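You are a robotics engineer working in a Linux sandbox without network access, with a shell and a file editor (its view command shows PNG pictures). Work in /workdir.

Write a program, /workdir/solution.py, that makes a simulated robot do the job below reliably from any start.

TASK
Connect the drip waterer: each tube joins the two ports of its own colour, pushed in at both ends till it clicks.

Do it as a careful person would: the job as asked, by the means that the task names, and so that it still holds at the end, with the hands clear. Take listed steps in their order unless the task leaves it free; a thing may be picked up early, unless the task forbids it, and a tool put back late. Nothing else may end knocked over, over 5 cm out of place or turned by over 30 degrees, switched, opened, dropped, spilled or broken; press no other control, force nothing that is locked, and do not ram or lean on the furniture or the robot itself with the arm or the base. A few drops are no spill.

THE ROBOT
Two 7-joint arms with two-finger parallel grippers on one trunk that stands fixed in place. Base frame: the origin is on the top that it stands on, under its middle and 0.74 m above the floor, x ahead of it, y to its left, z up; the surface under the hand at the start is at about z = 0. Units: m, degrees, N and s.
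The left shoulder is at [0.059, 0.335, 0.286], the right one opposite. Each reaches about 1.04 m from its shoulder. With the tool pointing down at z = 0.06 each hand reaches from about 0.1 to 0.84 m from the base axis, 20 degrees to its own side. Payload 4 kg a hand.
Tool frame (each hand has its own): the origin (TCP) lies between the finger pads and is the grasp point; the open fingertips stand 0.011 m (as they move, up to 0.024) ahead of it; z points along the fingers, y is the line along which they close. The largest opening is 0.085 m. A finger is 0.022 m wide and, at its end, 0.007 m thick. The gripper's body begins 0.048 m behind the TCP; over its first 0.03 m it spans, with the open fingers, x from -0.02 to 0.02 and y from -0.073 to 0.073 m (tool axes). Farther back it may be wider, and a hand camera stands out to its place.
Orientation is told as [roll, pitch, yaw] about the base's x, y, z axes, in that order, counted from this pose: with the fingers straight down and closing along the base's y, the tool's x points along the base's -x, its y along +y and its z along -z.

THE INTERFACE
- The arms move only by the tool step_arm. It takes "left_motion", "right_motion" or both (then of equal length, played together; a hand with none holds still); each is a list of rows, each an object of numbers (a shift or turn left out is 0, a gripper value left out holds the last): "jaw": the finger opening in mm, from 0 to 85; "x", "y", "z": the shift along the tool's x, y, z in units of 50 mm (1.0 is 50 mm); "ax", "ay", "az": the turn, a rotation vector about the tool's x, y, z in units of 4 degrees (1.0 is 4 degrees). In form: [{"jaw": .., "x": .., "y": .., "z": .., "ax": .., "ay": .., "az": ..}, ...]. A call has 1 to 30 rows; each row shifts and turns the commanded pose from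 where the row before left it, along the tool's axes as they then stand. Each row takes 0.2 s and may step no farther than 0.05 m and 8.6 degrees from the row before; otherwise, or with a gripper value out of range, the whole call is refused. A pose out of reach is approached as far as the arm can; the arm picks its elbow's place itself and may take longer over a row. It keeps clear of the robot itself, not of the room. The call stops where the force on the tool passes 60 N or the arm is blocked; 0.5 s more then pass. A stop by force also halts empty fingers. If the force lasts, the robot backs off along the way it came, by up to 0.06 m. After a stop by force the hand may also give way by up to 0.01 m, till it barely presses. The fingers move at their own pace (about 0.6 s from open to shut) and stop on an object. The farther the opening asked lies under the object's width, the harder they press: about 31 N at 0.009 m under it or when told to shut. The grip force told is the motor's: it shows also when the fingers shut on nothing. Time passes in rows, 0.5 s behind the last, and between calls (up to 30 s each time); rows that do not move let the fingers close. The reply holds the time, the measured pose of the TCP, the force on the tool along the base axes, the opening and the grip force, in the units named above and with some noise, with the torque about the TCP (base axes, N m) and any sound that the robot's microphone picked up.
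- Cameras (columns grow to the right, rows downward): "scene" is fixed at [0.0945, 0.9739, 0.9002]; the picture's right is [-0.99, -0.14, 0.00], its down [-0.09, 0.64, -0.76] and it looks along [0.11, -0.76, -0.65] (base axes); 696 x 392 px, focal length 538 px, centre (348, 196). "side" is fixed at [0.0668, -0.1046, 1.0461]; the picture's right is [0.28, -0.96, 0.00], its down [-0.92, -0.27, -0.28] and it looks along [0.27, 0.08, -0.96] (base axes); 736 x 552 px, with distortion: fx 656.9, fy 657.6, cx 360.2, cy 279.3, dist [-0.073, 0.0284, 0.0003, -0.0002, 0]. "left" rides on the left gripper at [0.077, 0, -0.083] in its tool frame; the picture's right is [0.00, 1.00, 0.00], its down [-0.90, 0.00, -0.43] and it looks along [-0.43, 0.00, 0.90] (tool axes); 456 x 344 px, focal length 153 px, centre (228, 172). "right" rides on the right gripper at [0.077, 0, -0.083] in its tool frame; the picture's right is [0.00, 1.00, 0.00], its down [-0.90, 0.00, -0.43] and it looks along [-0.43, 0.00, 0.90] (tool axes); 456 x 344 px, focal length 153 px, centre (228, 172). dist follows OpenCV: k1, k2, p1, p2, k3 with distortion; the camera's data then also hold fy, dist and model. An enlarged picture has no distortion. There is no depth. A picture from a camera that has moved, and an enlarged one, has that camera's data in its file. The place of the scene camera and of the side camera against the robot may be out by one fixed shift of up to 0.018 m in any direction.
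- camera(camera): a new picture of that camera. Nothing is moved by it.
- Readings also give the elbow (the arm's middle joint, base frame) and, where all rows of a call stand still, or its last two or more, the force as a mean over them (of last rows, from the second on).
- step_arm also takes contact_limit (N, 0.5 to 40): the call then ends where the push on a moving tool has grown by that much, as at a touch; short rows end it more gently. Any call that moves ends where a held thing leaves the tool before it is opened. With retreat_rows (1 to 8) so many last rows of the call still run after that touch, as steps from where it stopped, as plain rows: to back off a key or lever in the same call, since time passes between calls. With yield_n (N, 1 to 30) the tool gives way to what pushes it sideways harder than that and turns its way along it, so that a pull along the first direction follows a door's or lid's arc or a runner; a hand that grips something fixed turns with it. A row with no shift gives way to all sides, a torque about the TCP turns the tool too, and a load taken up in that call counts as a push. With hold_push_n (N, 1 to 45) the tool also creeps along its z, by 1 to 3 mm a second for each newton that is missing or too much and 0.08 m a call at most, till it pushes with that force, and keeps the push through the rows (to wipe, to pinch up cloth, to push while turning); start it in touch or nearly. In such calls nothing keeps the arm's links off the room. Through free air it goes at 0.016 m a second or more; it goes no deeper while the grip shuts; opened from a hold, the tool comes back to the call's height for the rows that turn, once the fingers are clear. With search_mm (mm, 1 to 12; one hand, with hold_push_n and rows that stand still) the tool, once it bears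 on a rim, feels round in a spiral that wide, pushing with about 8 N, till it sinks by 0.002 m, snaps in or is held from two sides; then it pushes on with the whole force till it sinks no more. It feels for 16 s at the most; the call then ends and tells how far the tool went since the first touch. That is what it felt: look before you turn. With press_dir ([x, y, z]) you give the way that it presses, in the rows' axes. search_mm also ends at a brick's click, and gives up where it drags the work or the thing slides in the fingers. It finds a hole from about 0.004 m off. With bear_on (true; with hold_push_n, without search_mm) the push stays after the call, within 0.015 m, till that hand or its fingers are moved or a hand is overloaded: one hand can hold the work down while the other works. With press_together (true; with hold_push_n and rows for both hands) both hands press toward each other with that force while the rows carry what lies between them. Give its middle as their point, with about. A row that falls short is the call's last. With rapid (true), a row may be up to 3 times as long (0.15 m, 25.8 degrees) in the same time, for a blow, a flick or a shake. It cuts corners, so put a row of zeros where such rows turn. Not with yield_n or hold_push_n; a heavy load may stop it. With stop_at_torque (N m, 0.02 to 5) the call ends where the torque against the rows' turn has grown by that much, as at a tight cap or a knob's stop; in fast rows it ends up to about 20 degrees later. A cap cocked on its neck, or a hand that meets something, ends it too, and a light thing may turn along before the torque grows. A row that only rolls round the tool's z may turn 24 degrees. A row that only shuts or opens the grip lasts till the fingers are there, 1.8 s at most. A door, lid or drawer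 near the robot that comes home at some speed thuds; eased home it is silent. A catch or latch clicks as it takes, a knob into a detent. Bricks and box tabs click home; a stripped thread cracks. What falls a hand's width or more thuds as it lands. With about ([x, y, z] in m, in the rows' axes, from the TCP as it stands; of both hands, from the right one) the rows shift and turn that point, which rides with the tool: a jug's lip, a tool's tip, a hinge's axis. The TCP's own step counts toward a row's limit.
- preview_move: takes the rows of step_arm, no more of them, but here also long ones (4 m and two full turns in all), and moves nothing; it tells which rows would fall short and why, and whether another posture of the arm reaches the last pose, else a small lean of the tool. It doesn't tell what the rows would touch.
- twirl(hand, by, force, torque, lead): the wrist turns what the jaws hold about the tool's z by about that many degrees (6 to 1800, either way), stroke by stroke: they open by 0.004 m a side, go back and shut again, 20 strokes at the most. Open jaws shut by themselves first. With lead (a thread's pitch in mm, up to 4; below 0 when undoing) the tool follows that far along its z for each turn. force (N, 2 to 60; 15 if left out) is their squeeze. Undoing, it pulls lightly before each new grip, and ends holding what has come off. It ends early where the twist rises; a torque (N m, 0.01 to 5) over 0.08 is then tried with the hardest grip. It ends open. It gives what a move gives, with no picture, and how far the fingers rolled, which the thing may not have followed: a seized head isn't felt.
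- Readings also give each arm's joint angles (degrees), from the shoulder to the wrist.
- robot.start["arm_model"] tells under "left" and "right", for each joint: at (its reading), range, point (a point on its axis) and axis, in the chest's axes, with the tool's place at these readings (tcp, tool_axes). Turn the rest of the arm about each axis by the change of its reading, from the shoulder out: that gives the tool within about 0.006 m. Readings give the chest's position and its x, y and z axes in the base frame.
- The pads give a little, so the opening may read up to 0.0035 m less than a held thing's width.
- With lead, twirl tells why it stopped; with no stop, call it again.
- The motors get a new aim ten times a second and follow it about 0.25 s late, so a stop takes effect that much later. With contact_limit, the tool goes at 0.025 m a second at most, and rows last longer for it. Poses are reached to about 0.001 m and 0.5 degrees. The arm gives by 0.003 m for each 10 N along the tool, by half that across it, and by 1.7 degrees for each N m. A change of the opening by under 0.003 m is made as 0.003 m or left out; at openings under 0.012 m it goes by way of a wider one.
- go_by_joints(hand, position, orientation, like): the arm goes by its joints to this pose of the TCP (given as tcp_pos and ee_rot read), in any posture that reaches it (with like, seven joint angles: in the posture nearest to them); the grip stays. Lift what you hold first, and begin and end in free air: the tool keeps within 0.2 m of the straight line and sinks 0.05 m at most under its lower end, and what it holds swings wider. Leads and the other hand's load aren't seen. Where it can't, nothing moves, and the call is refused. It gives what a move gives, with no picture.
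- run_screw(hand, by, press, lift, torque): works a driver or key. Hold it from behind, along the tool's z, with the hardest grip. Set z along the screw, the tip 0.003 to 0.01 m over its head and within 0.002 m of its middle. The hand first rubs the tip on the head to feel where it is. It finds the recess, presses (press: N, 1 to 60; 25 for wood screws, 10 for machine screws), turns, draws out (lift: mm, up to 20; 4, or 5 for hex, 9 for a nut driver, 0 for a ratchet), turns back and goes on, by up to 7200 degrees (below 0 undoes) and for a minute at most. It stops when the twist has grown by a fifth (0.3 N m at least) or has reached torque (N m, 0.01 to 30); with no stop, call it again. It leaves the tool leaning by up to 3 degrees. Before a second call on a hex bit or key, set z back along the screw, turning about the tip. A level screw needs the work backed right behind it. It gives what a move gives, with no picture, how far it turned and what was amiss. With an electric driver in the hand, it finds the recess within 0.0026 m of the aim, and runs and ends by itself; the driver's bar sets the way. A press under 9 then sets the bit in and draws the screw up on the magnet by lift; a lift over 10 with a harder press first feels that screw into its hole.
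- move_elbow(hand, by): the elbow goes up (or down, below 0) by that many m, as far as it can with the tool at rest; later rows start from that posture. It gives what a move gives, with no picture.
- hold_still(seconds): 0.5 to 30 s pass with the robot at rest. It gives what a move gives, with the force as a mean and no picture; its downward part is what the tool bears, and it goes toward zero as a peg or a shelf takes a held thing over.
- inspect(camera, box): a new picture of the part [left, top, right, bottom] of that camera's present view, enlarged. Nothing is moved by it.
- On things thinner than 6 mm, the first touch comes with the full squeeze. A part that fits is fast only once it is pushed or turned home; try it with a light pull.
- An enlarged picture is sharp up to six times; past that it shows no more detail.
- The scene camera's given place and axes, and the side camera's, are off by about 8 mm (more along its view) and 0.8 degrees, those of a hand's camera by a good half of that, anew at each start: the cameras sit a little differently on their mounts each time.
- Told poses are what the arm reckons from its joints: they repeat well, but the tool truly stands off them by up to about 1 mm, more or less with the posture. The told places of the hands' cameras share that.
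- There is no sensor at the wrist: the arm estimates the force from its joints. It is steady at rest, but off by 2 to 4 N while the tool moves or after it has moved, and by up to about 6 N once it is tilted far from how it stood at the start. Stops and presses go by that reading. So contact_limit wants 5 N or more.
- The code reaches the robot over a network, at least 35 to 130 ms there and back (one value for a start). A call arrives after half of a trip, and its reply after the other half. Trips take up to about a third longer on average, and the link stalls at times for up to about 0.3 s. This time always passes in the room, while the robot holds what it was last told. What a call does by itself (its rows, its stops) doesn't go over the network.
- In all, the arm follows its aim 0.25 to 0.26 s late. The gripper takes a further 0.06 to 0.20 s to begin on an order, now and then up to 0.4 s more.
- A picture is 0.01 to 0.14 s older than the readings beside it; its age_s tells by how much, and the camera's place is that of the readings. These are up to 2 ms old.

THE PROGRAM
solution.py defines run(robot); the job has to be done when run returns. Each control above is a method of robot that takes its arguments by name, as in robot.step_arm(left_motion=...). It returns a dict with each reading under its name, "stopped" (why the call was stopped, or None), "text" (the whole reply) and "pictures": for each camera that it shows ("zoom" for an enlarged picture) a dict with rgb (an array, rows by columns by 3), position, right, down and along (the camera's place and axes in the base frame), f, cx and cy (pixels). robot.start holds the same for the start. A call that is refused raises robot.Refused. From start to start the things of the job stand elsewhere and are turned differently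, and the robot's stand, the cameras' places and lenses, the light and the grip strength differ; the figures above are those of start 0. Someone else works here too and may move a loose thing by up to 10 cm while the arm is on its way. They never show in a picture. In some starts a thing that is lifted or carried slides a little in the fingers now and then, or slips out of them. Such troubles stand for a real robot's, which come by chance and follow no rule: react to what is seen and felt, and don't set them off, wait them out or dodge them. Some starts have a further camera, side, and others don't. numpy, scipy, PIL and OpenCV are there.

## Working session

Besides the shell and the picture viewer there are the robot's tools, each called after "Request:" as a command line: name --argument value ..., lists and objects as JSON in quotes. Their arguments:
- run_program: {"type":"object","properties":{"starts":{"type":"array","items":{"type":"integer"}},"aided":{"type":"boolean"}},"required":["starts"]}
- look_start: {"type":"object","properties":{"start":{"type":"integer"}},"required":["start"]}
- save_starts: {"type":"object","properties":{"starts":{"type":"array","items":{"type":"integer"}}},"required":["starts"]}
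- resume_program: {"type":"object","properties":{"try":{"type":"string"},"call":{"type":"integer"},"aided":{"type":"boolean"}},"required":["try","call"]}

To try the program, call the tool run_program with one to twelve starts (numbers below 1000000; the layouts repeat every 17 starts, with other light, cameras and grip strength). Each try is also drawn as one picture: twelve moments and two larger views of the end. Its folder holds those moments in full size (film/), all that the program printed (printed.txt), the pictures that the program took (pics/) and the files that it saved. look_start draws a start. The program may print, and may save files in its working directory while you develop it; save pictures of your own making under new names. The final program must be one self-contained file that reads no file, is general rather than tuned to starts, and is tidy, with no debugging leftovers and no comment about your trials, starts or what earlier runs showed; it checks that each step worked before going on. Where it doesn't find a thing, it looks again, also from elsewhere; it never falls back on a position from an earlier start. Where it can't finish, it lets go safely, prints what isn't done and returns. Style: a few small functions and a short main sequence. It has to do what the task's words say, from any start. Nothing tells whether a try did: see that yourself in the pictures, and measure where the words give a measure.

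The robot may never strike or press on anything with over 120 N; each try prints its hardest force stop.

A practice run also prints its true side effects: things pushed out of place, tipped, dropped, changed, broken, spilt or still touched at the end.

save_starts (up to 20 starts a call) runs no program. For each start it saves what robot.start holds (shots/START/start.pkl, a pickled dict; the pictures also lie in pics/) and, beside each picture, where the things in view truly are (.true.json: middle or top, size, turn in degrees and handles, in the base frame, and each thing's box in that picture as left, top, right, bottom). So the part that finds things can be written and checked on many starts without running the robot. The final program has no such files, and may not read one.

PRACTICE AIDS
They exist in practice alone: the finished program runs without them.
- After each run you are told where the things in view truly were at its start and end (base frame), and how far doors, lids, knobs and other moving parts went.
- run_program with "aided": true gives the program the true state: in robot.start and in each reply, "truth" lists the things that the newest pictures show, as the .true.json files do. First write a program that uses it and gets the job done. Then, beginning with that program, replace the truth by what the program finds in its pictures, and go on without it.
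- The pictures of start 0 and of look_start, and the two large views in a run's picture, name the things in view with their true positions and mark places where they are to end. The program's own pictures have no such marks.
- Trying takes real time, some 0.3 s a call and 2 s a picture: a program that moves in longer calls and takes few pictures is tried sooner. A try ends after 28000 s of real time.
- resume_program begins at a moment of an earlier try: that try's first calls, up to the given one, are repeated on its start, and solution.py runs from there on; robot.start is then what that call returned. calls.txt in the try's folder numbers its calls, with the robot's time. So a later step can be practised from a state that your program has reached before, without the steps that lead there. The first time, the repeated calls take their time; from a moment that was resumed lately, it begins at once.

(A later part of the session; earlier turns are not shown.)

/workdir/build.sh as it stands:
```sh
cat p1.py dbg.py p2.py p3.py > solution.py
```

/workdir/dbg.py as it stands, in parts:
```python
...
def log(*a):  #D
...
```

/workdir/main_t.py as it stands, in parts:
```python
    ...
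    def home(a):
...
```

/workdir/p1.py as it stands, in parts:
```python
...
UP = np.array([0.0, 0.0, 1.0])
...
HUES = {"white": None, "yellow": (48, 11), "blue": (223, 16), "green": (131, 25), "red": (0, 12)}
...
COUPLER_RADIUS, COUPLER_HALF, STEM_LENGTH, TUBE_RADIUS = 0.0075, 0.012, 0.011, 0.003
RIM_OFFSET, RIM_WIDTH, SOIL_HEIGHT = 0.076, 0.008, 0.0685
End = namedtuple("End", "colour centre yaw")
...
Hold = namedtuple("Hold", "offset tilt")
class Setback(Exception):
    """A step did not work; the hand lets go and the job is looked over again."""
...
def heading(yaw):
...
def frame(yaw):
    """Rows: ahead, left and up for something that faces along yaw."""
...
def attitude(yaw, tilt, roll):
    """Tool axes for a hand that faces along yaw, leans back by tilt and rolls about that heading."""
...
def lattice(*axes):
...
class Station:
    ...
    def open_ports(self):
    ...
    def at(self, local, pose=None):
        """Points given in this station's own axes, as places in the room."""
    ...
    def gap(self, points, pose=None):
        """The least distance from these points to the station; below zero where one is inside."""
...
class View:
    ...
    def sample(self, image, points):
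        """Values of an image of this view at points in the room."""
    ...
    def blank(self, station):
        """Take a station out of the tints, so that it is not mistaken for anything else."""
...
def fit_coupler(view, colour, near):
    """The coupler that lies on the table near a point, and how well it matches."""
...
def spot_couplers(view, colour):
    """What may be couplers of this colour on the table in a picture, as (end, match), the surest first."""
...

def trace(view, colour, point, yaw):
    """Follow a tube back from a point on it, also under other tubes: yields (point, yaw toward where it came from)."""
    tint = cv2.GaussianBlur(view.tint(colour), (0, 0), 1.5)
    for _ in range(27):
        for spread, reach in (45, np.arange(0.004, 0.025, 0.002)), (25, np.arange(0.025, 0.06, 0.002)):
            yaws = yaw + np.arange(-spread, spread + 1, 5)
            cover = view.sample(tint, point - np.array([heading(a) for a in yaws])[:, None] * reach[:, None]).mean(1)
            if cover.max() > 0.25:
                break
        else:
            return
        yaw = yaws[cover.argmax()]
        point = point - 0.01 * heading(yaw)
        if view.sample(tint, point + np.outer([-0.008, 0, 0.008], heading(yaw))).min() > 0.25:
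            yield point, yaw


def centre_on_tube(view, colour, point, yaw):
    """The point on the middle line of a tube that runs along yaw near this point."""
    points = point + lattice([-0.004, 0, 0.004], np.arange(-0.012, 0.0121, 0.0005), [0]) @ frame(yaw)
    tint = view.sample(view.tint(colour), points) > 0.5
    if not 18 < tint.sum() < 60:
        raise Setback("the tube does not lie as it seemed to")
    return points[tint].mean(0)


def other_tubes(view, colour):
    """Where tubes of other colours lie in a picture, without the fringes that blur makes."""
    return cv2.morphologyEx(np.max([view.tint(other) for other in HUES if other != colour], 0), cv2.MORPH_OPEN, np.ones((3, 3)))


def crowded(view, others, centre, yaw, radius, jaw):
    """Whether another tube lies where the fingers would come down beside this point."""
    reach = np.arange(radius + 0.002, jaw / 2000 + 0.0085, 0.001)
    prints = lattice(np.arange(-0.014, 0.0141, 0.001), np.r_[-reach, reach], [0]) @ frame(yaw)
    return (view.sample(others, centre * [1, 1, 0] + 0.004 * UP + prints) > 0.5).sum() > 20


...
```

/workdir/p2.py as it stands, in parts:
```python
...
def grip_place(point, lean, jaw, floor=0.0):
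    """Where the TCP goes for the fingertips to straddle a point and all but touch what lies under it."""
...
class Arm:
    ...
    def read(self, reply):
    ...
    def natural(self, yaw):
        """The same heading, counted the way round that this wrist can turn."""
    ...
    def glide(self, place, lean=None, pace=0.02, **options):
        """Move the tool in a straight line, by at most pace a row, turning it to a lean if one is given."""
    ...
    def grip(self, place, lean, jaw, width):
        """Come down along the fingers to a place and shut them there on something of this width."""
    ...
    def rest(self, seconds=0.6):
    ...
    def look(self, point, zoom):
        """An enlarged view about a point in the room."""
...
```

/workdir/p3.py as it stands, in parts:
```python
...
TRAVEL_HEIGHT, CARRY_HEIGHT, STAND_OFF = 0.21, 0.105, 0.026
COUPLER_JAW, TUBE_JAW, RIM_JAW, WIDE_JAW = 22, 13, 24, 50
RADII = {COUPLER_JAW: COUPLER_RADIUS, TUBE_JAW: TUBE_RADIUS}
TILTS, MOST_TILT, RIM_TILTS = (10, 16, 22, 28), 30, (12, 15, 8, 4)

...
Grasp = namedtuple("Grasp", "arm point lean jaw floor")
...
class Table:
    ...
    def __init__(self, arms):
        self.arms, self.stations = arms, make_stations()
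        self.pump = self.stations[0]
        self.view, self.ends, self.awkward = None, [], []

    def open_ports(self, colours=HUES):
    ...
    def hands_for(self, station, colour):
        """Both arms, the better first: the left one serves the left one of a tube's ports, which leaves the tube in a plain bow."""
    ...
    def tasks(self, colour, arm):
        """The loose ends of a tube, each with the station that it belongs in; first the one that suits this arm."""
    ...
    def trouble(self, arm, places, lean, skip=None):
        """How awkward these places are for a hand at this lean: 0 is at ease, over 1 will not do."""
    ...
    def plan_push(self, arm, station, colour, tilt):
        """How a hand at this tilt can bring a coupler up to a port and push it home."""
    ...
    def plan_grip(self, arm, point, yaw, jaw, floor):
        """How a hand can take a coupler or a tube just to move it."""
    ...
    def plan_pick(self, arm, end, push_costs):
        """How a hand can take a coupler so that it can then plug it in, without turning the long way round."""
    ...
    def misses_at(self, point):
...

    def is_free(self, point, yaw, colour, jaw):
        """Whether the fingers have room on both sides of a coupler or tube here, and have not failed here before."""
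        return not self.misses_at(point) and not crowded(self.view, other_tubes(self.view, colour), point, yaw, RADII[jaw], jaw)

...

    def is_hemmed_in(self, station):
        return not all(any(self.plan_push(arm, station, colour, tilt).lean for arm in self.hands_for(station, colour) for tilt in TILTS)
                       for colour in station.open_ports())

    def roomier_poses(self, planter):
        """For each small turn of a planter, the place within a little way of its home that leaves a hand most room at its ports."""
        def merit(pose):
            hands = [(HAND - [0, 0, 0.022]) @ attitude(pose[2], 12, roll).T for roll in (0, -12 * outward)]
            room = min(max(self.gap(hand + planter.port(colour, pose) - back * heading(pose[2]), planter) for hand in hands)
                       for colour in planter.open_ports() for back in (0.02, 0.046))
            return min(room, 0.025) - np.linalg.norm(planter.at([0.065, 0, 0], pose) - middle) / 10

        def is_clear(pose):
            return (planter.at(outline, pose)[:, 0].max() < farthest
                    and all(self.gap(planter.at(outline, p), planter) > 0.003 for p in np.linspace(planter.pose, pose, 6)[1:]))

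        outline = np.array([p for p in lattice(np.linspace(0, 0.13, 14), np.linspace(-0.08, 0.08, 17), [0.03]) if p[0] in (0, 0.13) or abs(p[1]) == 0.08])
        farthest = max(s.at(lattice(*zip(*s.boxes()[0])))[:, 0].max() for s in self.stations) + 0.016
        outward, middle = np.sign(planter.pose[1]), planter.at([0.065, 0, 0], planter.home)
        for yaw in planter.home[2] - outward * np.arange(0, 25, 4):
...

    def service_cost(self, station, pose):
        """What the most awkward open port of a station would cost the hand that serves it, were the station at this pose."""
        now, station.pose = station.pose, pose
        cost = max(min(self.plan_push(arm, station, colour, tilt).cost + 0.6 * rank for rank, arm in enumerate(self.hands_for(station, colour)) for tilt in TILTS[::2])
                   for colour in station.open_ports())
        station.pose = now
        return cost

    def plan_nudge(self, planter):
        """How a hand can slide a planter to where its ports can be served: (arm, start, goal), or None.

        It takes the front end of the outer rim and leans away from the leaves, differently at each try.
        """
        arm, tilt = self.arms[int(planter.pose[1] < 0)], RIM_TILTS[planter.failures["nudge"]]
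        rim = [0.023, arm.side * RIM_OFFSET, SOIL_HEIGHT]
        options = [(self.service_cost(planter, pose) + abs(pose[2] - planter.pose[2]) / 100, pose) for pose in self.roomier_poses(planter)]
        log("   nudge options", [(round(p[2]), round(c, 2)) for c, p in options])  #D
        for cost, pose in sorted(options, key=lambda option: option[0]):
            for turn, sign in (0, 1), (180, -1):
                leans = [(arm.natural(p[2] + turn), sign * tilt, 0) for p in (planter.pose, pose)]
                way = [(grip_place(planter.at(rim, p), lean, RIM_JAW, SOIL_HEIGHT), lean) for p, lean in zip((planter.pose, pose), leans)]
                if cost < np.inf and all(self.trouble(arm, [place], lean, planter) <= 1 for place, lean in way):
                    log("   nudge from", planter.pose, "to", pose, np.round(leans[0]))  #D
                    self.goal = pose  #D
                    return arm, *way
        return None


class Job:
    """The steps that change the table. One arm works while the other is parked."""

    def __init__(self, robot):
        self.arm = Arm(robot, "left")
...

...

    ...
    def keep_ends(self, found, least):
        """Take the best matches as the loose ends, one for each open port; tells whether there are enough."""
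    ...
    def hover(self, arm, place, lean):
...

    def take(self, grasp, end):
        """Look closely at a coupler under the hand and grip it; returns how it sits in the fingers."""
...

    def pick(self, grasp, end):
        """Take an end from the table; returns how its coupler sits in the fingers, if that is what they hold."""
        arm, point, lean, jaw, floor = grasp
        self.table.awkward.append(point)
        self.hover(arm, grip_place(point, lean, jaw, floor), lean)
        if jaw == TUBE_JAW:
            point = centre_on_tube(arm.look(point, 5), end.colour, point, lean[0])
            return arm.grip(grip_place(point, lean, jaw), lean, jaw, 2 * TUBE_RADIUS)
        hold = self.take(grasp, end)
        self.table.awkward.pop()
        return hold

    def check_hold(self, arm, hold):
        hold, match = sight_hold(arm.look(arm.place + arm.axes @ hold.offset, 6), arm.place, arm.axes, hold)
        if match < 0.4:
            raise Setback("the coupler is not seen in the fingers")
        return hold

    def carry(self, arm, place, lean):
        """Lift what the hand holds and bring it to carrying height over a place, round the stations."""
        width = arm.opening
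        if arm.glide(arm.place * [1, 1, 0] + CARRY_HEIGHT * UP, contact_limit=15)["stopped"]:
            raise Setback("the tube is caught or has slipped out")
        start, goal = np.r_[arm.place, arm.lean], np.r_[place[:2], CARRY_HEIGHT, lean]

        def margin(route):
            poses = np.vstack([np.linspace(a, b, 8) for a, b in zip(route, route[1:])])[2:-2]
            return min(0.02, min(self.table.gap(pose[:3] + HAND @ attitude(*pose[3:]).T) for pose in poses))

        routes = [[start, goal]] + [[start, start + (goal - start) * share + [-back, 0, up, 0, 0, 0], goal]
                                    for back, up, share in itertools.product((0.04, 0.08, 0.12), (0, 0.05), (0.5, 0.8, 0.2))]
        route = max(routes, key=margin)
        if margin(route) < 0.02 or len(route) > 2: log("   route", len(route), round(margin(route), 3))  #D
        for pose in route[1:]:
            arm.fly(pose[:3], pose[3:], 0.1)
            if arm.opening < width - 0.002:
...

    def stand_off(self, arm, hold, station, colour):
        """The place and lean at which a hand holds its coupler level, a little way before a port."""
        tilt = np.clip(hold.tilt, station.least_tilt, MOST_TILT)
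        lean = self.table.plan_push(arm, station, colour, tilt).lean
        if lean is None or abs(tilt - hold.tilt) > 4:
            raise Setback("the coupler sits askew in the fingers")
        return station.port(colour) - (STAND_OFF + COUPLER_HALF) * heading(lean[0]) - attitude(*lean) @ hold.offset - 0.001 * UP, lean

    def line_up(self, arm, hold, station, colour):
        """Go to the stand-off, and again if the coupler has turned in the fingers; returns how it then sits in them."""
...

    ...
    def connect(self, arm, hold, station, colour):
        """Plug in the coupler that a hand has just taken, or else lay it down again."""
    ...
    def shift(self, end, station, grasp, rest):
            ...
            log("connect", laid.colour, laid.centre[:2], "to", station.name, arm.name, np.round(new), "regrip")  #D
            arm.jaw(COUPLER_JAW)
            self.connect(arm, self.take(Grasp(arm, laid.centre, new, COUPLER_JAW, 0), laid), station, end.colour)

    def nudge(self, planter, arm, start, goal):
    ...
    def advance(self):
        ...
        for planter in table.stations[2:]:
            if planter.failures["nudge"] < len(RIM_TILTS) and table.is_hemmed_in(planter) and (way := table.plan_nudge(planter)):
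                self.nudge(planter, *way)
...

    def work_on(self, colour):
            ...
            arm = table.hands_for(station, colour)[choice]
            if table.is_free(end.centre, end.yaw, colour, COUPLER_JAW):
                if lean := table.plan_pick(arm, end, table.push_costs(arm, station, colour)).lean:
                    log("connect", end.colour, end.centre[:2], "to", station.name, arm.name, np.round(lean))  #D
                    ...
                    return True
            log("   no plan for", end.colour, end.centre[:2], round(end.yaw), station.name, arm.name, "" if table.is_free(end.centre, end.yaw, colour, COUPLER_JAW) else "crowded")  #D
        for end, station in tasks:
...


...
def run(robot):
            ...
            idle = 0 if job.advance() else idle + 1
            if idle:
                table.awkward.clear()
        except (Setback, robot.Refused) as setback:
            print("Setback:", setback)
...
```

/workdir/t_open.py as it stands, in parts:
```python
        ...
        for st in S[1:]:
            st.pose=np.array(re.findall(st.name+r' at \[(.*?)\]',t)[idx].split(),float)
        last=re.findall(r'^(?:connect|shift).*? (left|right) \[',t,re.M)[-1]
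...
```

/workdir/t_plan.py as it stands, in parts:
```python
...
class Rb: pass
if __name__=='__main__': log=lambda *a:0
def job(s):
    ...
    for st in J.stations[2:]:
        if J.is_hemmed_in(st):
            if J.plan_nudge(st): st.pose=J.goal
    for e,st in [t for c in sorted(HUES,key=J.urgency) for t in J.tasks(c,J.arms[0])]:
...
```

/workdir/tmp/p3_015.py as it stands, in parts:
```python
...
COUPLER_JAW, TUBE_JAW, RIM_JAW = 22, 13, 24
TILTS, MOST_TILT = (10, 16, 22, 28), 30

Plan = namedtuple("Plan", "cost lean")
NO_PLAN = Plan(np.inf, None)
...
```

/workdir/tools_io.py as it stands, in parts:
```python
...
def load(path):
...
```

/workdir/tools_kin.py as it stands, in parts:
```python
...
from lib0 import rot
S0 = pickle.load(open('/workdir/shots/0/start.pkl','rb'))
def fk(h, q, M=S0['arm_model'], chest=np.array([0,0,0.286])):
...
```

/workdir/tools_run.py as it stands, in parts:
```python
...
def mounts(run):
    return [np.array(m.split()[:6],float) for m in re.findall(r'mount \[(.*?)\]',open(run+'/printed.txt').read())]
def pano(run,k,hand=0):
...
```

```bash
cd /workdir && cat > ed.py <<'EOF'
def sub(path, old, new):
    s=open(path).read(); assert s.count(old)==1,(path,s.count(old),old[:60]); open(path,'w').write(s.replace(old,new))
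def between(path, a, b, new):
    s=open(path).read(); i=s.index(a); j=s.index(b,i); open(path,'w').write(s[:i]+new+s[j:])
EOF
python - <<'EOF'
from ed import *
between('p1.py','def trace(','def centre_on_tube','''def trace(view, end):
    """Follow a tube back from its coupler, also under other tubes: yields (point, yaw toward the coupler) at every centimetre."""
    tint, yaw = cv2.GaussianBlur(view.tint(end.colour), (0, 0), 1.5), end.yaw
    point = end.centre * [1, 1, 0] + TUBE_RADIUS * UP - 0.025 * heading(yaw)
    for _ in range(27):
        yield point, yaw
        for spread, reach in (45, np.arange(0.004, 0.025, 0.002)), (25, np.arange(0.025, 0.06, 0.002)):
            yaws = yaw + np.arange(-spread, spread + 1, 5)
            cover = view.sample(tint, point - np.array([heading(a) for a in yaws])[:, None] * reach[:, None]).mean(1)
            if cover.max() > 0.25:
                break
        else:
            return
        yaw = yaws[cover.argmax()]
        point = point - 0.01 * heading(yaw)


''')
between('p1.py','def other_tubes','def crowded','''def tube_map(view, colours):
    """Where tubes of these colours lie in a picture, without the fringes that blur makes."""
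    tints = [view.tint(colour) for colour in colours] or [view.tint("white") * 0]
    return cv2.morphologyEx(np.max(tints, 0), cv2.MORPH_OPEN, np.ones((3, 3)))


def crosses(view, tubes, start, stop):
    """Whether a straight line over the table meets one of these tubes."""
    points = np.linspace(start, stop, int(np.linalg.norm(stop - start) / 0.0015) + 2) * [1, 1, 0] + 2 * TUBE_RADIUS * UP
    return (view.sample(tubes, points) > 0.5).sum() >= 2


''')
between('p3.py','    def is_free(self','    def is_hemmed_in','''    def others(self, colour):
        return tube_map(self.view, [other for other in HUES if other != colour])

    def bows(self):
        """Where the tubes lie that are plugged in at both ends."""
        return tube_map(self.view, [colour for colour in HUES if not self.open_ports([colour])])

    def is_free(self, point, yaw, colour, jaw):
        """Whether the fingers have room on both sides of a coupler or tube here, and have not failed here before."""
        return not self.misses_at(point) and not crowded(self.view, self.others(colour), point, yaw, RADII[jaw], jaw)

    def crossings(self, end):
        """Where an end's tube runs under a bow, as (point, yaw), from the coupler back."""
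        bows = self.bows()
        return [(point, yaw) for point, yaw in trace(self.view, end)
                if crosses(self.view, bows, point - 0.005 * heading(yaw), point + 0.005 * heading(yaw))]

    def snag(self, end, station):
        """The last crossing under a bow that this end would be wound round on the way to its port, or None."""
        port = station.port(end.colour) - 0.04 * heading(station.pose[2])
        if not self.bold and crosses(self.view, self.bows(), end.centre, port):
            return next((point for point, yaw in self.crossings(end)[::-1] if (port - point) @ heading(yaw) < 0), None)
        return None

    def handholds(self, end, partner, snag):
        """Where an end can be taken, as (point, yaw, jaw, floor): by its coupler, if need be above a tube beside it, or by its tube."""
        body = COUPLER_HALF * heading(end.yaw)
        if snag is None and self.misses_at(end.centre) < 2 and not crosses(self.view, self.others(end.colour), end.centre - body, end.centre + body):
            yield end.centre, end.yaw, COUPLER_JAW, 0 if self.is_free(end.centre, end.yaw, end.colour, COUPLER_JAW) else 1.7 * TUBE_RADIUS
        for point, yaw in itertools.islice(trace(self.view, end), 1, None):
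            behind_snag = snag is None or np.linalg.norm(point - end.centre) > np.linalg.norm(snag - end.centre) + 0.02
            near_plug = end.colour in partner.joined and np.linalg.norm(point - partner.port(end.colour)) < 0.14
            in_sight = self.view.sample(self.view.tint(end.colour), point + np.outer([-0.008, 0, 0.008], heading(yaw))).min() > 0.25
            if behind_snag and in_sight and not near_plug and self.is_free(point, yaw, end.colour, TUBE_JAW):
                yield point, yaw, TUBE_JAW, 0

    def plan_shift(self, end, station):
        """A way to move an end to where it is easy to take: (grasp, resting place), or None.

        A tube that runs under a bow is not carried over one, and a snagged end is drawn out backwards.
        """
        def is_allowed(spot):
            return ((snag is None or np.linalg.norm(spot - snag) > np.linalg.norm(point - end.centre) + 0.05)
                    and not (fenced and crosses(self.view, bows, point, spot)))

        taker, _ = self.taker(station, end.colour)
        snag, bows, fenced = self.snag(end, station), self.bows(), self.crossings(end) and not self.bold
        for point, yaw, jaw, floor in self.handholds(end, self.partner(station, end.colour), snag) if taker else ():
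            options = []
            for arm, turn in itertools.product(self.arms, (0, 180)):
                cost, lean = self.plan_grip(arm, point, yaw + turn, jaw, floor)
                if lean:
                    keeps_hold = arm is taker and turn == 0 and jaw == COUPLER_JAW
                    options.append((cost + 3 * max(0, -arm.side * point[1]) - keeps_hold, Grasp(arm, point, lean, jaw, floor)))
            for _, grasp in sorted(options, key=lambda option: option[0])[:3]:
                if rest := self.resting_place(grasp, end, station, is_allowed):
                    return grasp, rest
        return None

    def resting_place(self, grasp, end, station, is_allowed=lambda spot: True):
        """Where an end that is held with this grasp can be laid down so that it is easy to take: (end, place, lean), or None."""
        others, partner = self.others(end.colour), self.partner(station, end.colour)
        anchor, behind = partner.port(end.colour), (grasp.point - end.centre) * [1, 1, 0]
        tether = np.linalg.norm([end.centre - anchor, station.port(end.colour) - anchor], axis=1).max() if end.colour in partner.joined else 1
        leash = max(np.linalg.norm(grasp.point - anchor), tether - np.linalg.norm(behind))
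        patch, options = lattice(np.arange(-0.07, 0.04, 0.003), np.arange(-0.03, 0.031, 0.003), [0]), []
        for centre in lattice(np.arange(0.22, 0.41, 0.02), np.arange(-0.3, 0.31, 0.02), [COUPLER_RADIUS]):
            distance = np.linalg.norm((centre - end.centre)[:2])
            if 0.03 < distance < 0.3 and np.linalg.norm(centre - anchor) < tether and self.gap(centre[None]) > 0.06:
                for turn in range(-90, 91, 30):
                    spot = centre + behind @ frame(turn)
                    if np.linalg.norm(spot - anchor) < leash and is_allowed(spot):
                        crowding = self.view.sample(others, centre + patch @ frame(end.yaw + turn)).mean()
                        options.append((distance + abs(turn) / 900 + abs(centre[0] - 0.34) / 2 + abs(centre[1]) / 4 + 3 * crowding, turn, centre))
        taker, costs = self.taker(station, end.colour)
        for _, turn, centre in sorted(options, key=lambda option: option[0])[:200 if taker else 0]:
            laid, lean = End(end.colour, centre, end.yaw + turn), (grasp.lean[0] + turn, np.clip(grasp.lean[1], -10, 28), 0)
            place = grip_place(centre + behind @ frame(turn), lean, COUPLER_JAW, grasp.floor)
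            if (not crowded(self.view, others, centre, laid.yaw, COUPLER_RADIUS, COUPLER_JAW + 8) and self.trouble(grasp.arm, [place], lean) < 0.9
                    and self.plan_pick(taker, laid, costs).cost < min(costs.values()) + 0.9):
                log("   rest at", centre[:2], round(laid.yaw), round(_, 2))  #D
                return laid, place, lean
        return None

''')
between('p3.py','    def is_hemmed_in','    def roomier_poses','')
between('p3.py','    def service_cost','class Job','''    def service_cost(self, station, pose):
        """What the most awkward open port of a station would cost the hand that serves it, were the station at this pose."""
        now, station.pose = station.pose, pose
        costs = [min(np.mean([self.plan_push(arm, station, colour, tilt).cost for tilt in TILTS[:2]]) + 0.6 * rank
                     for rank, arm in enumerate(self.hands_for(station, colour))) for colour in station.open_ports()]
        station.pose = now
        return max(costs, default=0)

    def plan_nudge(self, planter):
        """How a hand can slide a hemmed-in planter to where its ports can be served: (arm, start, goal), or None.

        It takes the front end of the outer rim and leans away from the leaves, differently at each try.
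        """
        if planter.failures["nudge"] == len(RIM_GRIPS) or self.service_cost(planter, planter.pose) < 1.6:
            return None
        arm, (depth, tilt) = self.arms[int(planter.pose[1] < 0)], RIM_GRIPS[planter.failures["nudge"]]
        rim = [depth, arm.side * RIM_OFFSET, SOIL_HEIGHT]
        options = [(self.service_cost(planter, pose) + abs(abs(pose[2] - planter.home[2]) - 14) / 50, pose) for pose in self.roomier_poses(planter)]
        log("   nudge options", [(round(p[2]), round(c, 2)) for c, p in options])  #D
        for cost, pose in sorted(options, key=lambda option: option[0]):
            for turn, sign in (0, 1), (180, -1):
                leans = [(arm.natural(p[2] + turn), sign * tilt, 0) for p in (planter.pose, pose)]
                way = [(grip_place(planter.at(rim, p), lean, RIM_JAW, SOIL_HEIGHT - 0.001), lean) for p, lean in zip((planter.pose, pose), leans)]
                if cost < np.inf and all(self.trouble(arm, [place], lean, planter) <= 1 for place, lean in way):
                    log("   nudge from", planter.pose, "to", pose, np.round(leans[0]))  #D
                    self.goal = pose  #D
                    return arm, *way
        return None


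''')
sub('p3.py','TILTS, MOST_TILT, RIM_TILTS = (10, 16, 22, 28), 30, (12, 15, 8, 4)','''TILTS, MOST_TILT = (10, 16, 22, 28), 30
# How far back from a planter's face its rim is taken, and at what tilt.
RIM_GRIPS = [(0.023, 7), (0.025, 10), (0.022, 4), (0.026, 14)]''')
sub('p3.py','COUPLER_JAW, TUBE_JAW, RIM_JAW, WIDE_JAW = 22, 13, 24, 50','TUBE_JAW, LOOSE_JAW, COUPLER_JAW, RIM_JAW, WIDE_JAW = 13, 18, 22, 24, 50')
sub('p3.py','''        self.view, self.ends, self.awkward = None, [], []
''','''        self.view, self.ends, self.awkward, self.bold = None, [], [], False
''')
sub('p3.py','''if planter.failures["nudge"] < len(RIM_TILTS) and table.is_hemmed_in(planter) and (way := table.plan_nudge(planter)):''','''if way := table.plan_nudge(planter):''')
sub('p3.py','''            if table.is_free(end.centre, end.yaw, colour, COUPLER_JAW):
''','''            if table.is_free(end.centre, end.yaw, colour, COUPLER_JAW) and table.snag(end, station) is None:
''')
sub('p3.py','''else "crowded")  #D''','''else "crowded", table.snag(end, station))  #D''')
sub('p3.py','''            if idle:
                table.awkward.clear()
''','''            table.bold = idle > 0
            if idle:
                table.awkward.clear()
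''')
between('p3.py','    def take(self','    def check_hold','''    def pick(self, grasp, end):
        """Look closely at an end and take it from the table; returns how its coupler sits in the fingers, if that is what they hold."""
        arm, point, lean, jaw, floor = grasp
        self.table.awkward.append(point)
        self.hover(arm, grip_place(point, lean, jaw, floor), lean)
        view = arm.look(point, 5)
        if jaw == TUBE_JAW:
            return arm.grip(grip_place(centre_on_tube(view, end.colour, point, lean[0]), lean, jaw), lean, jaw, 2 * TUBE_RADIUS)
        near, match = fit_coupler(view, end.colour, point)
        turn = (near.yaw - end.yaw + 180) % 360 - 180
        log("   close", (near.centre - end.centre)[:2] * 1000, round(turn, 1), round(match, 2))  #D
        if match < (0.6 if floor else 0.75) or abs(turn) > 20 or np.linalg.norm(near.centre - point) > 0.012:
            raise Setback("the coupler does not lie as it seemed to")
        hold = self.clasp(arm, near.centre, (lean[0] + turn, *lean[1:]), jaw, floor)
        self.table.awkward.pop()
        return hold

    def clasp(self, arm, centre, lean, jaw, floor=0.0):
        """Grip a coupler just behind its middle; returns how it sits in the fingers."""
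        arm.grip(grip_place(centre - 0.002 * heading(lean[0]), lean, jaw, floor), lean, jaw, 2 * COUPLER_RADIUS)
        return Hold(arm.axes.T @ (centre - arm.place) * [1, 0, 1], lean[1])

    def regrip(self, arm, end, lean):
        """Take a firm grip on a coupler that has just been set down, keeping it between the loosened fingers so that it can't spring away."""
        arm.jaw(LOOSE_JAW)
        arm.glide(grip_place(end.centre, arm.lean, LOOSE_JAW), contact_limit=8)
        arm.rest(0.5)
        near, match = fit_coupler(arm.look(end.centre, 5), end.colour, end.centre)
        ahead, aside, _ = frame(end.yaw) @ (near.centre - end.centre)
        log("   caged", round(ahead * 1000, 1), round(aside * 1000, 1), round((near.yaw - end.yaw + 180) % 360 - 180), round(match, 2))  #D
        if match < 0.6 or abs(ahead) > 0.012 or abs(aside) > 0.005:
            raise Setback("the coupler has got away from between the fingers")
        return self.clasp(arm, end.centre + ahead * heading(end.yaw), lean, LOOSE_JAW)

''')
sub('p3.py','''            arm.jaw(COUPLER_JAW)
            self.connect(arm, self.take(Grasp(arm, laid.centre, new, COUPLER_JAW, 0), laid), station, end.colour)
''','''            self.connect(arm, self.regrip(arm, laid, new), station, end.colour)
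''')
between('p3.py','    def stand_off(self','    def line_up','''    def stand_off(self, arm, hold, station, colour):
        """The place and lean at which a hand holds its coupler level, or nearly, a little way before a port."""
        for off in 0, -3, 3, -6, 6:
            tilt = np.clip(hold.tilt + off, station.least_tilt, MOST_TILT)
            if abs(tilt - hold.tilt) < 6.5 and (lean := self.table.plan_push(arm, station, colour, tilt).lean):
                return station.port(colour) - (STAND_OFF + COUPLER_HALF) * heading(lean[0]) - attitude(*lean) @ hold.offset - 0.001 * UP, lean
        raise Setback("the coupler sits askew in the fingers")

''')
s=open('t_plan.py').read()
s=s.replace("        if J.is_hemmed_in(st):\n            if J.plan_nudge(st): st.pose=J.goal","        if J.plan_nudge(st): out.append(f'NUDGE {st.pose} {J.goal}'); st.pose=J.goal")
open('t_plan.py','w').write(s)
EOF
sh build.sh; cat > t_state.py <<'EOF'
# replay the planner on a survey of a run: t_state.py run k hand joined(e.g. pg,rg,lb)
from tools_run import *
import pickle
class Rb: pass
def state(run,k,hand,joined):
    rb=Rb(); rb.start=pickle.load(open('shots/0/start.pkl','rb'))
    job=Job(rb); T=job.table; t=open(run+'/printed.txt').read()
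    T.pump.pose=np.array(re.findall(r'mount \[(.*?)\]',t)[0].split()[6:9],float)
    for st in T.stations[1:]: st.pose=st.home=np.array(re.findall(st.name+r' at \[(.*?)\]',t)[-1].split(),float)
    for j in joined.split(','):
        if j: T.stations['pclr'.index(j[0])].joined.add(next(c for c in HUES if c[0]==j[1]))
    T.view=v=pano(run,k,hand)
    for st in T.stations: v.blank(st)
    job.keep_ends([f for c in HUES if T.open_ports([c]) for f in spot_couplers(v,c)],0.55)
    return T
if __name__=='__main__':
    T=state('runs/'+sys.argv[1],int(sys.argv[2]),int(sys.argv[3]),sys.argv[4])
    for c in sorted(HUES,key=T.urgency):
        for e,st in T.tasks(c,T.arms[0]):
            print(c,e.centre[:2],round(e.yaw),st.name,'free',T.is_free(e.centre,e.yaw,c,22),'cross',[p[:2].round(3) for p,_ in T.crossings(e)],'snag',T.snag(e,st))
            if c[0] in sys.argv[5]:
                w=T.plan_shift(e,st); print('     ->',w and (w[0].arm.name,w[0].point,np.round(w[0].lean),w[0].jaw,w[1][1]))
EOF
python t_state.py 017_start53 6 0 pg,rg,lb b | cut -c1-220; python t_state.py 017_start53 10 1 pg,rg,lb b | grep -A2 '^blue' | cut -c1-220;  python t_plan.py 2 7 16 3 15 | sed -E 's/[wybgr][LR] [0-9]+\/-?[0-9]+\/-?[0-9]+ [0-9.]+ ?\|? ?//g' | cut -c1-260
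```

```text
blue [ 0.3945 -0.1645] -88 pump free False cross [array([ 0.394, -0.14 ])] snag [ 0.3938 -0.1395  0.003 ]
   rest at [ 0.32 -0.1 ] -88 0.13
     -> ('left', array([ 0.3803, -0.0306,  0.003 ]), array([102.,   0.,   0.]), 13, array([0.3057, 0.034 , 0.025 ]))
white [0.3778 0.3144] 92 canister free True cross [] snag None
white [0.3854 0.0283] -90 pump free False cross [] snag None
yellow [ 0.3735 -0.0627] 94 pump free False cross [] snag None
yellow [ 0.3806 -0.3693] -89 right planter free True cross [] snag None
red [0.3398 0.3969] 78 left planter free True cross [] snag None
red [ 0.2304 -0.1489] -102 pump free True cross [] snag None
blue [ 0.3763 -0.1738] -110 pump free False cross [array([ 0.393, -0.122])] snag [ 0.3929 -0.1218  0.003 ]
   rest at [ 0.32 -0.06] -110 0.15
     -> ('right', array([ 0.3966, -0.092 ,  0.003 ]), array([-95.,   0.,   0.]), 13, array([0.3403, 0.0218, 0.025 ]))
2 NUDGE [  0.566   -0.2329 -13.2079] [ 0.549  -0.2637  2.7921] | gL crowd NOWAY | 19.6
7 NUDGE [  0.5664  -0.1803 -30.269 ] [ 0.558  -0.2479 -6.269 ] | gL reach [r [-100.  -10.    0.] d=0.20 f=0.000] | rL reach [r [-254.   10.    0.] d=0.11 f=0.000] | 23.2
16 NUDGE [ 0.5798  0.2929 23.2118] [0.5819 0.3291 7.2118] | NUDGE [ 0.5903 -0.1743  7.2123] [ 0.5897 -0.2372 27.2123] | yL reach [l [246. -10.   0.] d=0.16 f=0.000] | 29.8
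3 yL crowd [l [110.   0.   0.] d=0.00 f=0.005] | rL reach [l [88. 20. 15.] d=0.00 f=0.000] | 13.4
15 10.5
```

Request:
run_program --starts '[70,80,84,78,75,72]'

```text
start 70: the program ran to its end; ended at 1152 s after 783 calls; force stops 0; side effects: none; picture: runs/018_start70/film.png
truly, at the start (base frame, m): red tube middle [0.286, 0.124, 0.003]; red coupler middle [0.341, 0.398, 0.007], turned -13.0 degrees; red coupler middle [0.231, -0.15, 0.007], turned -13.0 degrees; blue tube middle [0.414, -0.04, 0.003]; blue coupler middle [0.418, 0.209, 0.007], turned -3.0 degrees; blue coupler middle [0.409, -0.29, 0.007], turned -3.0 degrees; green tube middle [0.443, -0.046, 0.004]; green coupler middle [0.43, 0.138, 0.007], turned 3.0 degrees; green coupler middle [0.457, -0.23, 0.007], turned 3.0 degrees; yellow tube middle [0.378, -0.216, 0.004]; yellow coupler middle [0.375, -0.061, 0.007], turned 0.0 degrees; yellow coupler middle [0.382, -0.37, 0.007], turned 0.0 degrees; white tube middle [0.383, 0.171, 0.004]; white coupler middle [0.379, 0.315, 0.007], turned 0.0 degrees; white coupler middle [0.386, 0.027, 0.007], turned 0.0 degrees; water canister middle [0.607, 0.143, 0.083], turned -97.0 degrees
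truly, at the end (base frame, m): red tube middle [0.364, 0.145, 0.018]; red coupler middle [0.461, 0.355, 0.036], turned -66.0 degrees; red coupler middle [0.469, -0.055, 0.036], turned -73.0 degrees; blue tube middle [0.358, 0.128, 0.014]; blue coupler middle [0.465, 0.275, 0.036], turned -86.0 degrees; blue coupler middle [0.469, -0.015, 0.036], turned 177.0 degrees; green tube middle [0.431, -0.213, 0.021]; green coupler middle [0.469, -0.095, 0.036], turned -89.0 degrees; green coupler middle [0.548, -0.304, 0.036], turned -89.0 degrees; yellow tube middle [0.436, -0.203, 0.025]; yellow coupler middle [0.469, -0.135, 0.036], turned -29.0 degrees; yellow coupler middle [0.548, -0.224, 0.036], turned -82.0 degrees; white tube middle [0.404, 0.091, 0.027]; white coupler middle [0.482, 0.158, 0.036], turned -97.0 degrees; white coupler middle [0.469, 0.025, 0.036], turned -130.0 degrees
                                                                                                                                                                                                                                                                                                                                                                                                                                                                                                                                                                                                                                                                                                                                                                                                                                                                                                                                                                                                                                                                                                                                                                                                                                                                                                                                                                                                                                                                                                                                                          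                                                                                                                                                                                                                                                                                                                                                                                                                                                                                                                                                                                                                                                                                                                                                                                                                                                                                                                                                                                                                                
open: []

start 80: the program ran to its end; ended at 1144 s after 787 calls; force stops 0; side effects: none; picture: runs/018_start80/film.png
truly, at the start (base frame, m): red tube middle [0.249, 0.138, 0.004]; red coupler middle [0.246, 0.416, 0.007], turned 4.0 degrees; red coupler middle [0.261, -0.138, 0.007], turned 30.0 degrees; blue tube middle [0.252, -0.029, 0.003]; blue coupler middle [0.287, 0.213, 0.007], turned 1.0 degrees; blue coupler middle [0.215, -0.27, 0.007], turned -2.0 degrees; green tube middle [0.376, -0.071, 0.004]; green coupler middle [0.338, 0.109, 0.007], turned 8.0 degrees; green coupler middle [0.417, -0.251, 0.007], turned 10.0 degrees; yellow tube middle [0.341, -0.188, 0.004]; yellow coupler middle [0.276, -0.05, 0.007], turned 31.0 degrees; yellow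 coupler middle [0.375, -0.338, 0.007], turned 3.0 degrees; white tube middle [0.373, 0.227, 0.004]; white coupler middle [0.349, 0.37, 0.007], turned 8.0 degrees; white coupler middle [0.396, 0.085, 0.007], turned 8.0 degrees; silver dragon planter middle [0.573, -0.288, 0.077], turned -92.0 degrees
truly, at the end (base frame, m): red tube middle [0.381, 0.151, 0.018]; red coupler middle [0.49, 0.36, 0.036], turned -87.0 degrees; red coupler middle [0.469, -0.055, 0.036], turned 160.0 degrees; blue tube middle [0.373, 0.133, 0.014]; blue coupler middle [0.494, 0.28, 0.036], turned 97.0 degrees; blue coupler middle [0.469, -0.015, 0.036], turned 162.0 degrees; green tube middle [0.405, -0.217, 0.022]; green coupler middle [0.469, -0.095, 0.036], turned -44.0 degrees; green coupler middle [0.496, -0.326, 0.036], turned -95.0 degrees; yellow tube middle [0.405, -0.206, 0.029]; yellow coupler middle [0.469, -0.135, 0.036], turned 78.0 degrees; yellow coupler middle [0.497, -0.246, 0.036], turned -89.0 degrees; white tube middle [0.391, 0.095, 0.027]; white coupler middle [0.455, 0.158, 0.036], turned -101.0 degrees; white coupler middle [0.469, 0.025, 0.036], turned 90.0 degrees
                                                                                                                                                                                                                                                                                                                                                                                                                                                                                                                                                                                                                                                                                                                                                                                                                                                                                                                                                                                                                                                                                                                                                                                                                                                  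                                                                                                                                                                                                                                                                                                                                                                                                                                                                                                                                                                                                                                                                                                                                                                                                                                                                                                                                                                                                                                                                                                                                                                                                                                                                                                                                        
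open: []

start 84: the program ran to its end; ended at 989 s after 717 calls; force stops 0; side effects: none; picture: runs/018_start84/film.png
truly, at the start (base frame, m): red tube middle [0.241, 0.073, 0.003]; red coupler middle [0.268, 0.351, 0.007], turned -8.0 degrees; red coupler middle [0.194, -0.202, 0.007], turned -8.0 degrees; blue tube middle [0.239, -0.018, 0.006]; blue coupler middle [0.213, 0.23, 0.007], turned 110.0 degrees; blue coupler middle [0.272, -0.264, 0.007], turned 4.0 degrees; green tube middle [0.369, -0.248, 0.004]; green coupler middle [0.333, -0.067, 0.007], turned 10.0 degrees; green coupler middle [0.405, -0.429, 0.007], turned 10.0 degrees; yellow tube middle [0.439, -0.145, 0.004]; yellow coupler middle [0.451, 0.009, 0.007], turned -6.0 degrees; yellow coupler middle [0.426, -0.299, 0.007], turned -6.0 degrees; white tube middle [0.241, 0.11, 0.006]; white coupler middle [0.309, 0.237, 0.007], turned 131.0 degrees; white coupler middle [0.177, -0.018, 0.007], turned -23.0 degrees; water canister middle [0.555, 0.14, 0.083], turned -94.0 degrees
truly, at the end (base frame, m): red tube middle [0.427, 0.161, 0.014]; red coupler middle [0.563, 0.368, 0.036], turned -83.0 degrees; red coupler middle [0.469, -0.055, 0.036], turned -75.0 degrees; blue tube middle [0.419, 0.135, 0.031]; blue coupler middle [0.572, 0.288, 0.036], turned 96.0 degrees; blue coupler middle [0.469, -0.015, 0.036], turned -158.0 degrees; green tube middle [0.466, -0.213, 0.03]; green coupler middle [0.469, -0.095, 0.036], turned -46.0 degrees; green coupler middle [0.604, -0.27, 0.036], turned -67.0 degrees; yellow tube middle [0.456, -0.204, 0.023]; yellow coupler middle [0.469, -0.135, 0.036], turned -51.0 degrees; yellow coupler middle [0.568, -0.199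, 0.036], turned -68.0 degrees; white tube middle [0.379, 0.079, 0.028]; white coupler middle [0.43, 0.15, 0.036], turned -96.0 degrees; white coupler middle [0.469, 0.025, 0.036], turned 94.0 degrees
                                                                                                                                                                                                                                                                                                                                                                                                                                                                                                                                                                                                                                                                                                                                                                                                                                                                                                                                                                                                                                                                                                                                                                                                                                                                                                                                                                                                                                                                                                                                                                                                                                                                                                                                                                                                                                                                                                                                                                                                                                                                                                                                                                                                                                                                                       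                                                                                                                                                                                                                                                                                                   
open: []

start 78: the program ran to its end; ended at 733 s after 499 calls; force stops 0; side effects: none; picture: runs/018_start78/film.png
truly, at the start (base frame, m): red tube middle [0.254, 0.12, 0.003]; red coupler middle [0.245, 0.399, 0.007], turned 0.0 degrees; red coupler middle [0.263, -0.16, 0.007], turned 0.0 degrees; blue tube middle [0.293, 0.045, 0.003]; blue coupler middle [0.29, 0.295, 0.007], turned -1.0 degrees; blue coupler middle [0.295, -0.204, 0.007], turned -2.0 degrees; green tube middle [0.374, -0.111, 0.004]; green coupler middle [0.43, 0.065, 0.007], turned -19.0 degrees; green coupler middle [0.318, -0.287, 0.007], turned -20.0 degrees; yellow tube middle [0.386, -0.242, 0.004]; yellow coupler middle [0.364, -0.089, 0.008], turned 97.0 degrees; yellow coupler middle [0.407, -0.395, 0.007], turned 6.0 degrees; white tube middle [0.364, 0.156, 0.004]; white coupler middle [0.348, 0.299, 0.007], turned 5.0 degrees; white coupler middle [0.378, 0.012, 0.007], turned 5.0 degrees; water canister middle [0.596, 0.13, 0.083], turned -103.0 degrees
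truly, at the end (base frame, m): red tube middle [0.371, 0.149, 0.019]; red coupler middle [0.47, 0.361, 0.036], turned -81.0 degrees; red coupler middle [0.469, -0.055, 0.036], turned -123.0 degrees; blue tube middle [0.364, 0.132, 0.014]; blue coupler middle [0.476, 0.281, 0.036], turned 89.0 degrees; blue coupler middle [0.469, -0.015, 0.036], turned 150.0 degrees; green tube middle [0.41, -0.214, 0.023]; green coupler middle [0.469, -0.095, 0.036], turned -60.0 degrees; green coupler middle [0.513, -0.311, 0.036], turned -91.0 degrees; yellow tube middle [0.414, -0.202, 0.024]; yellow coupler middle [0.469, -0.135, 0.036], turned 174.0 degrees; yellow coupler middle [0.512, -0.231, 0.036], turned -86.0 degrees; white tube middle [0.401, 0.093, 0.028]; white coupler middle [0.474, 0.157, 0.036], turned -102.0 degrees; white coupler middle [0.469, 0.025, 0.036], turned -116.0 degrees
                                                                                                                                                                                                                                                                                                                                                                                                                                                                                                                                                                                                                                                                                                                                                                                                                                                                                                                                                                                                                                                                                                                                                                                                                                                                                                                                                                                                                                                                                                                                                           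                                                                                                                                                                                                                                                                                                                                                                                                                                                                                                                                                                                                                                                                                                                                                                                                                                                                                                                                                                                                                               
open: []

start 75: the program ran to its end; ended at 1039 s after 673 calls; force stops 0; side effects: none; picture: runs/018_start75/film.png
truly, at the start (base frame, m): red tube middle [0.19, 0.05, 0.003]; red coupler middle [0.142, 0.326, 0.007], turned 8.0 degrees; red coupler middle [0.238, -0.225, 0.007], turned 8.0 degrees; blue tube middle [0.366, 0.148, 0.003]; blue coupler middle [0.424, 0.391, 0.007], turned -15.0 degrees; blue coupler middle [0.308, -0.095, 0.007], turned -16.0 degrees; green tube middle [0.425, -0.081, 0.004]; green coupler middle [0.418, 0.103, 0.007], turned 1.0 degrees; green coupler middle [0.433, -0.265, 0.007], turned 1.0 degrees; yellow tube middle [0.387, -0.214, 0.004]; yellow coupler middle [0.386, -0.059, 0.007], turned -1.0 degrees; yellow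 coupler middle [0.388, -0.368, 0.007], turned -1.0 degrees; white tube middle [0.309, 0.151, 0.004]; white coupler middle [0.313, 0.296, 0.007], turned -3.0 degrees; white coupler middle [0.305, 0.007, 0.007], turned -3.0 degrees; water canister middle [0.57, 0.152, 0.083], turned -88.0 degrees
truly, at the end (base frame, m): red tube middle [0.37, 0.139, 0.017]; red coupler middle [0.48, 0.35, 0.036], turned -78.0 degrees; red coupler middle [0.469, -0.055, 0.036], turned -174.0 degrees; blue tube middle [0.374, 0.133, 0.015]; blue coupler middle [0.496, 0.272, 0.036], turned 99.0 degrees; blue coupler middle [0.469, -0.015, 0.036], turned -149.0 degrees; green tube middle [0.444, -0.214, 0.021]; green coupler middle [0.469, -0.095, 0.036], turned -92.0 degrees; green coupler middle [0.57, -0.307, 0.036], turned -96.0 degrees; yellow tube middle [0.458, -0.206, 0.024]; yellow coupler middle [0.469, -0.135, 0.036], turned -142.0 degrees; yellow coupler middle [0.58, -0.228, 0.036], turned -100.0 degrees; white tube middle [0.385, 0.076, 0.028]; white coupler middle [0.445, 0.148, 0.036], turned -85.0 degrees; white coupler middle [0.469, 0.025, 0.036], turned 99.0 degrees
                                                                                                                                                                                                                                                                                                                                                                                                                                                                                                                                                                                                                                                                                                                                                                                                                                                                                                                                                                                                                                                                                                                                                                                                                                                     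                                                                                                                                                                                                                                                                                                                                                                                                                                                                                                                                                                                                                                                                                                                                                                                                                                                                                                                                                                                                                                                                                                                                                                                                                                                                                                                                     
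open: []

start 72: the program ran to its end; ended at 884 s after 579 calls; force stops 0; side effects: none; picture: runs/018_start72/film.png
truly, at the start (base frame, m): red tube middle [0.235, -0.008, 0.003]; red coupler middle [0.217, 0.271, 0.007], turned 2.0 degrees; red coupler middle [0.252, -0.287, 0.007], turned 1.0 degrees; blue tube middle [0.395, 0.083, 0.006]; blue coupler middle [0.329, 0.317, 0.008], turned 117.0 degrees; blue coupler middle [0.447, -0.156, 0.008], turned 112.0 degrees; green tube middle [0.347, -0.22, 0.004]; green coupler middle [0.305, -0.041, 0.007], turned 12.0 degrees; green coupler middle [0.391, -0.4, 0.007], turned 12.0 degrees; yellow tube middle [0.412, -0.128, 0.004]; yellow coupler middle [0.417, 0.026, 0.007], turned 1.0 degrees; yellow coupler middle [0.408, -0.282, 0.007], turned -1.0 degrees; white tube middle [0.366, 0.242, 0.004]; white coupler middle [0.384, 0.383, 0.007], turned 0.0 degrees; white coupler middle [0.335, 0.102, 0.007], turned -9.0 degrees; silver dragon planter middle [0.544, -0.293, 0.077], turned -90.0 degrees
truly, at the end (base frame, m): red tube middle [0.337, 0.132, 0.016]; red coupler middle [0.409, 0.351, 0.036], turned -76.0 degrees; red coupler middle [0.469, -0.055, 0.036], turned 158.0 degrees; blue tube middle [0.359, 0.09, 0.022]; blue coupler middle [0.431, 0.274, 0.036], turned -74.0 degrees; blue coupler middle [0.469, -0.015, 0.036], turned -44.0 degrees; green tube middle [0.391, -0.216, 0.027]; green coupler middle [0.469, -0.095, 0.036], turned -35.0 degrees; green coupler middle [0.468, -0.333, 0.036], turned -91.0 degrees; yellow tube middle [0.395, -0.187, 0.019]; yellow coupler middle [0.469, -0.135, 0.036], turned -81.0 degrees; yellow coupler middle [0.468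, -0.253, 0.036], turned 91.0 degrees; white tube middle [0.378, 0.08, 0.027]; white coupler middle [0.428, 0.151, 0.036], turned -94.0 degrees; white coupler middle [0.469, 0.025, 0.036], turned 89.0 degrees
                                                                                                                                                                                                                                                                                                                                                                                                                                                                                                                                                                                                                                                                                                                                                                                                                                                                                                                                                                                                                                                                                                                                                                                                                                                                                                                                                                                                                                                                                                                                                                                                                                                                                                                                                                                                                                                                                                                                                                                                                                                                                                                                                                                                                                                                               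                                                                                                                                                                                                                                                                                                           
open: []
```

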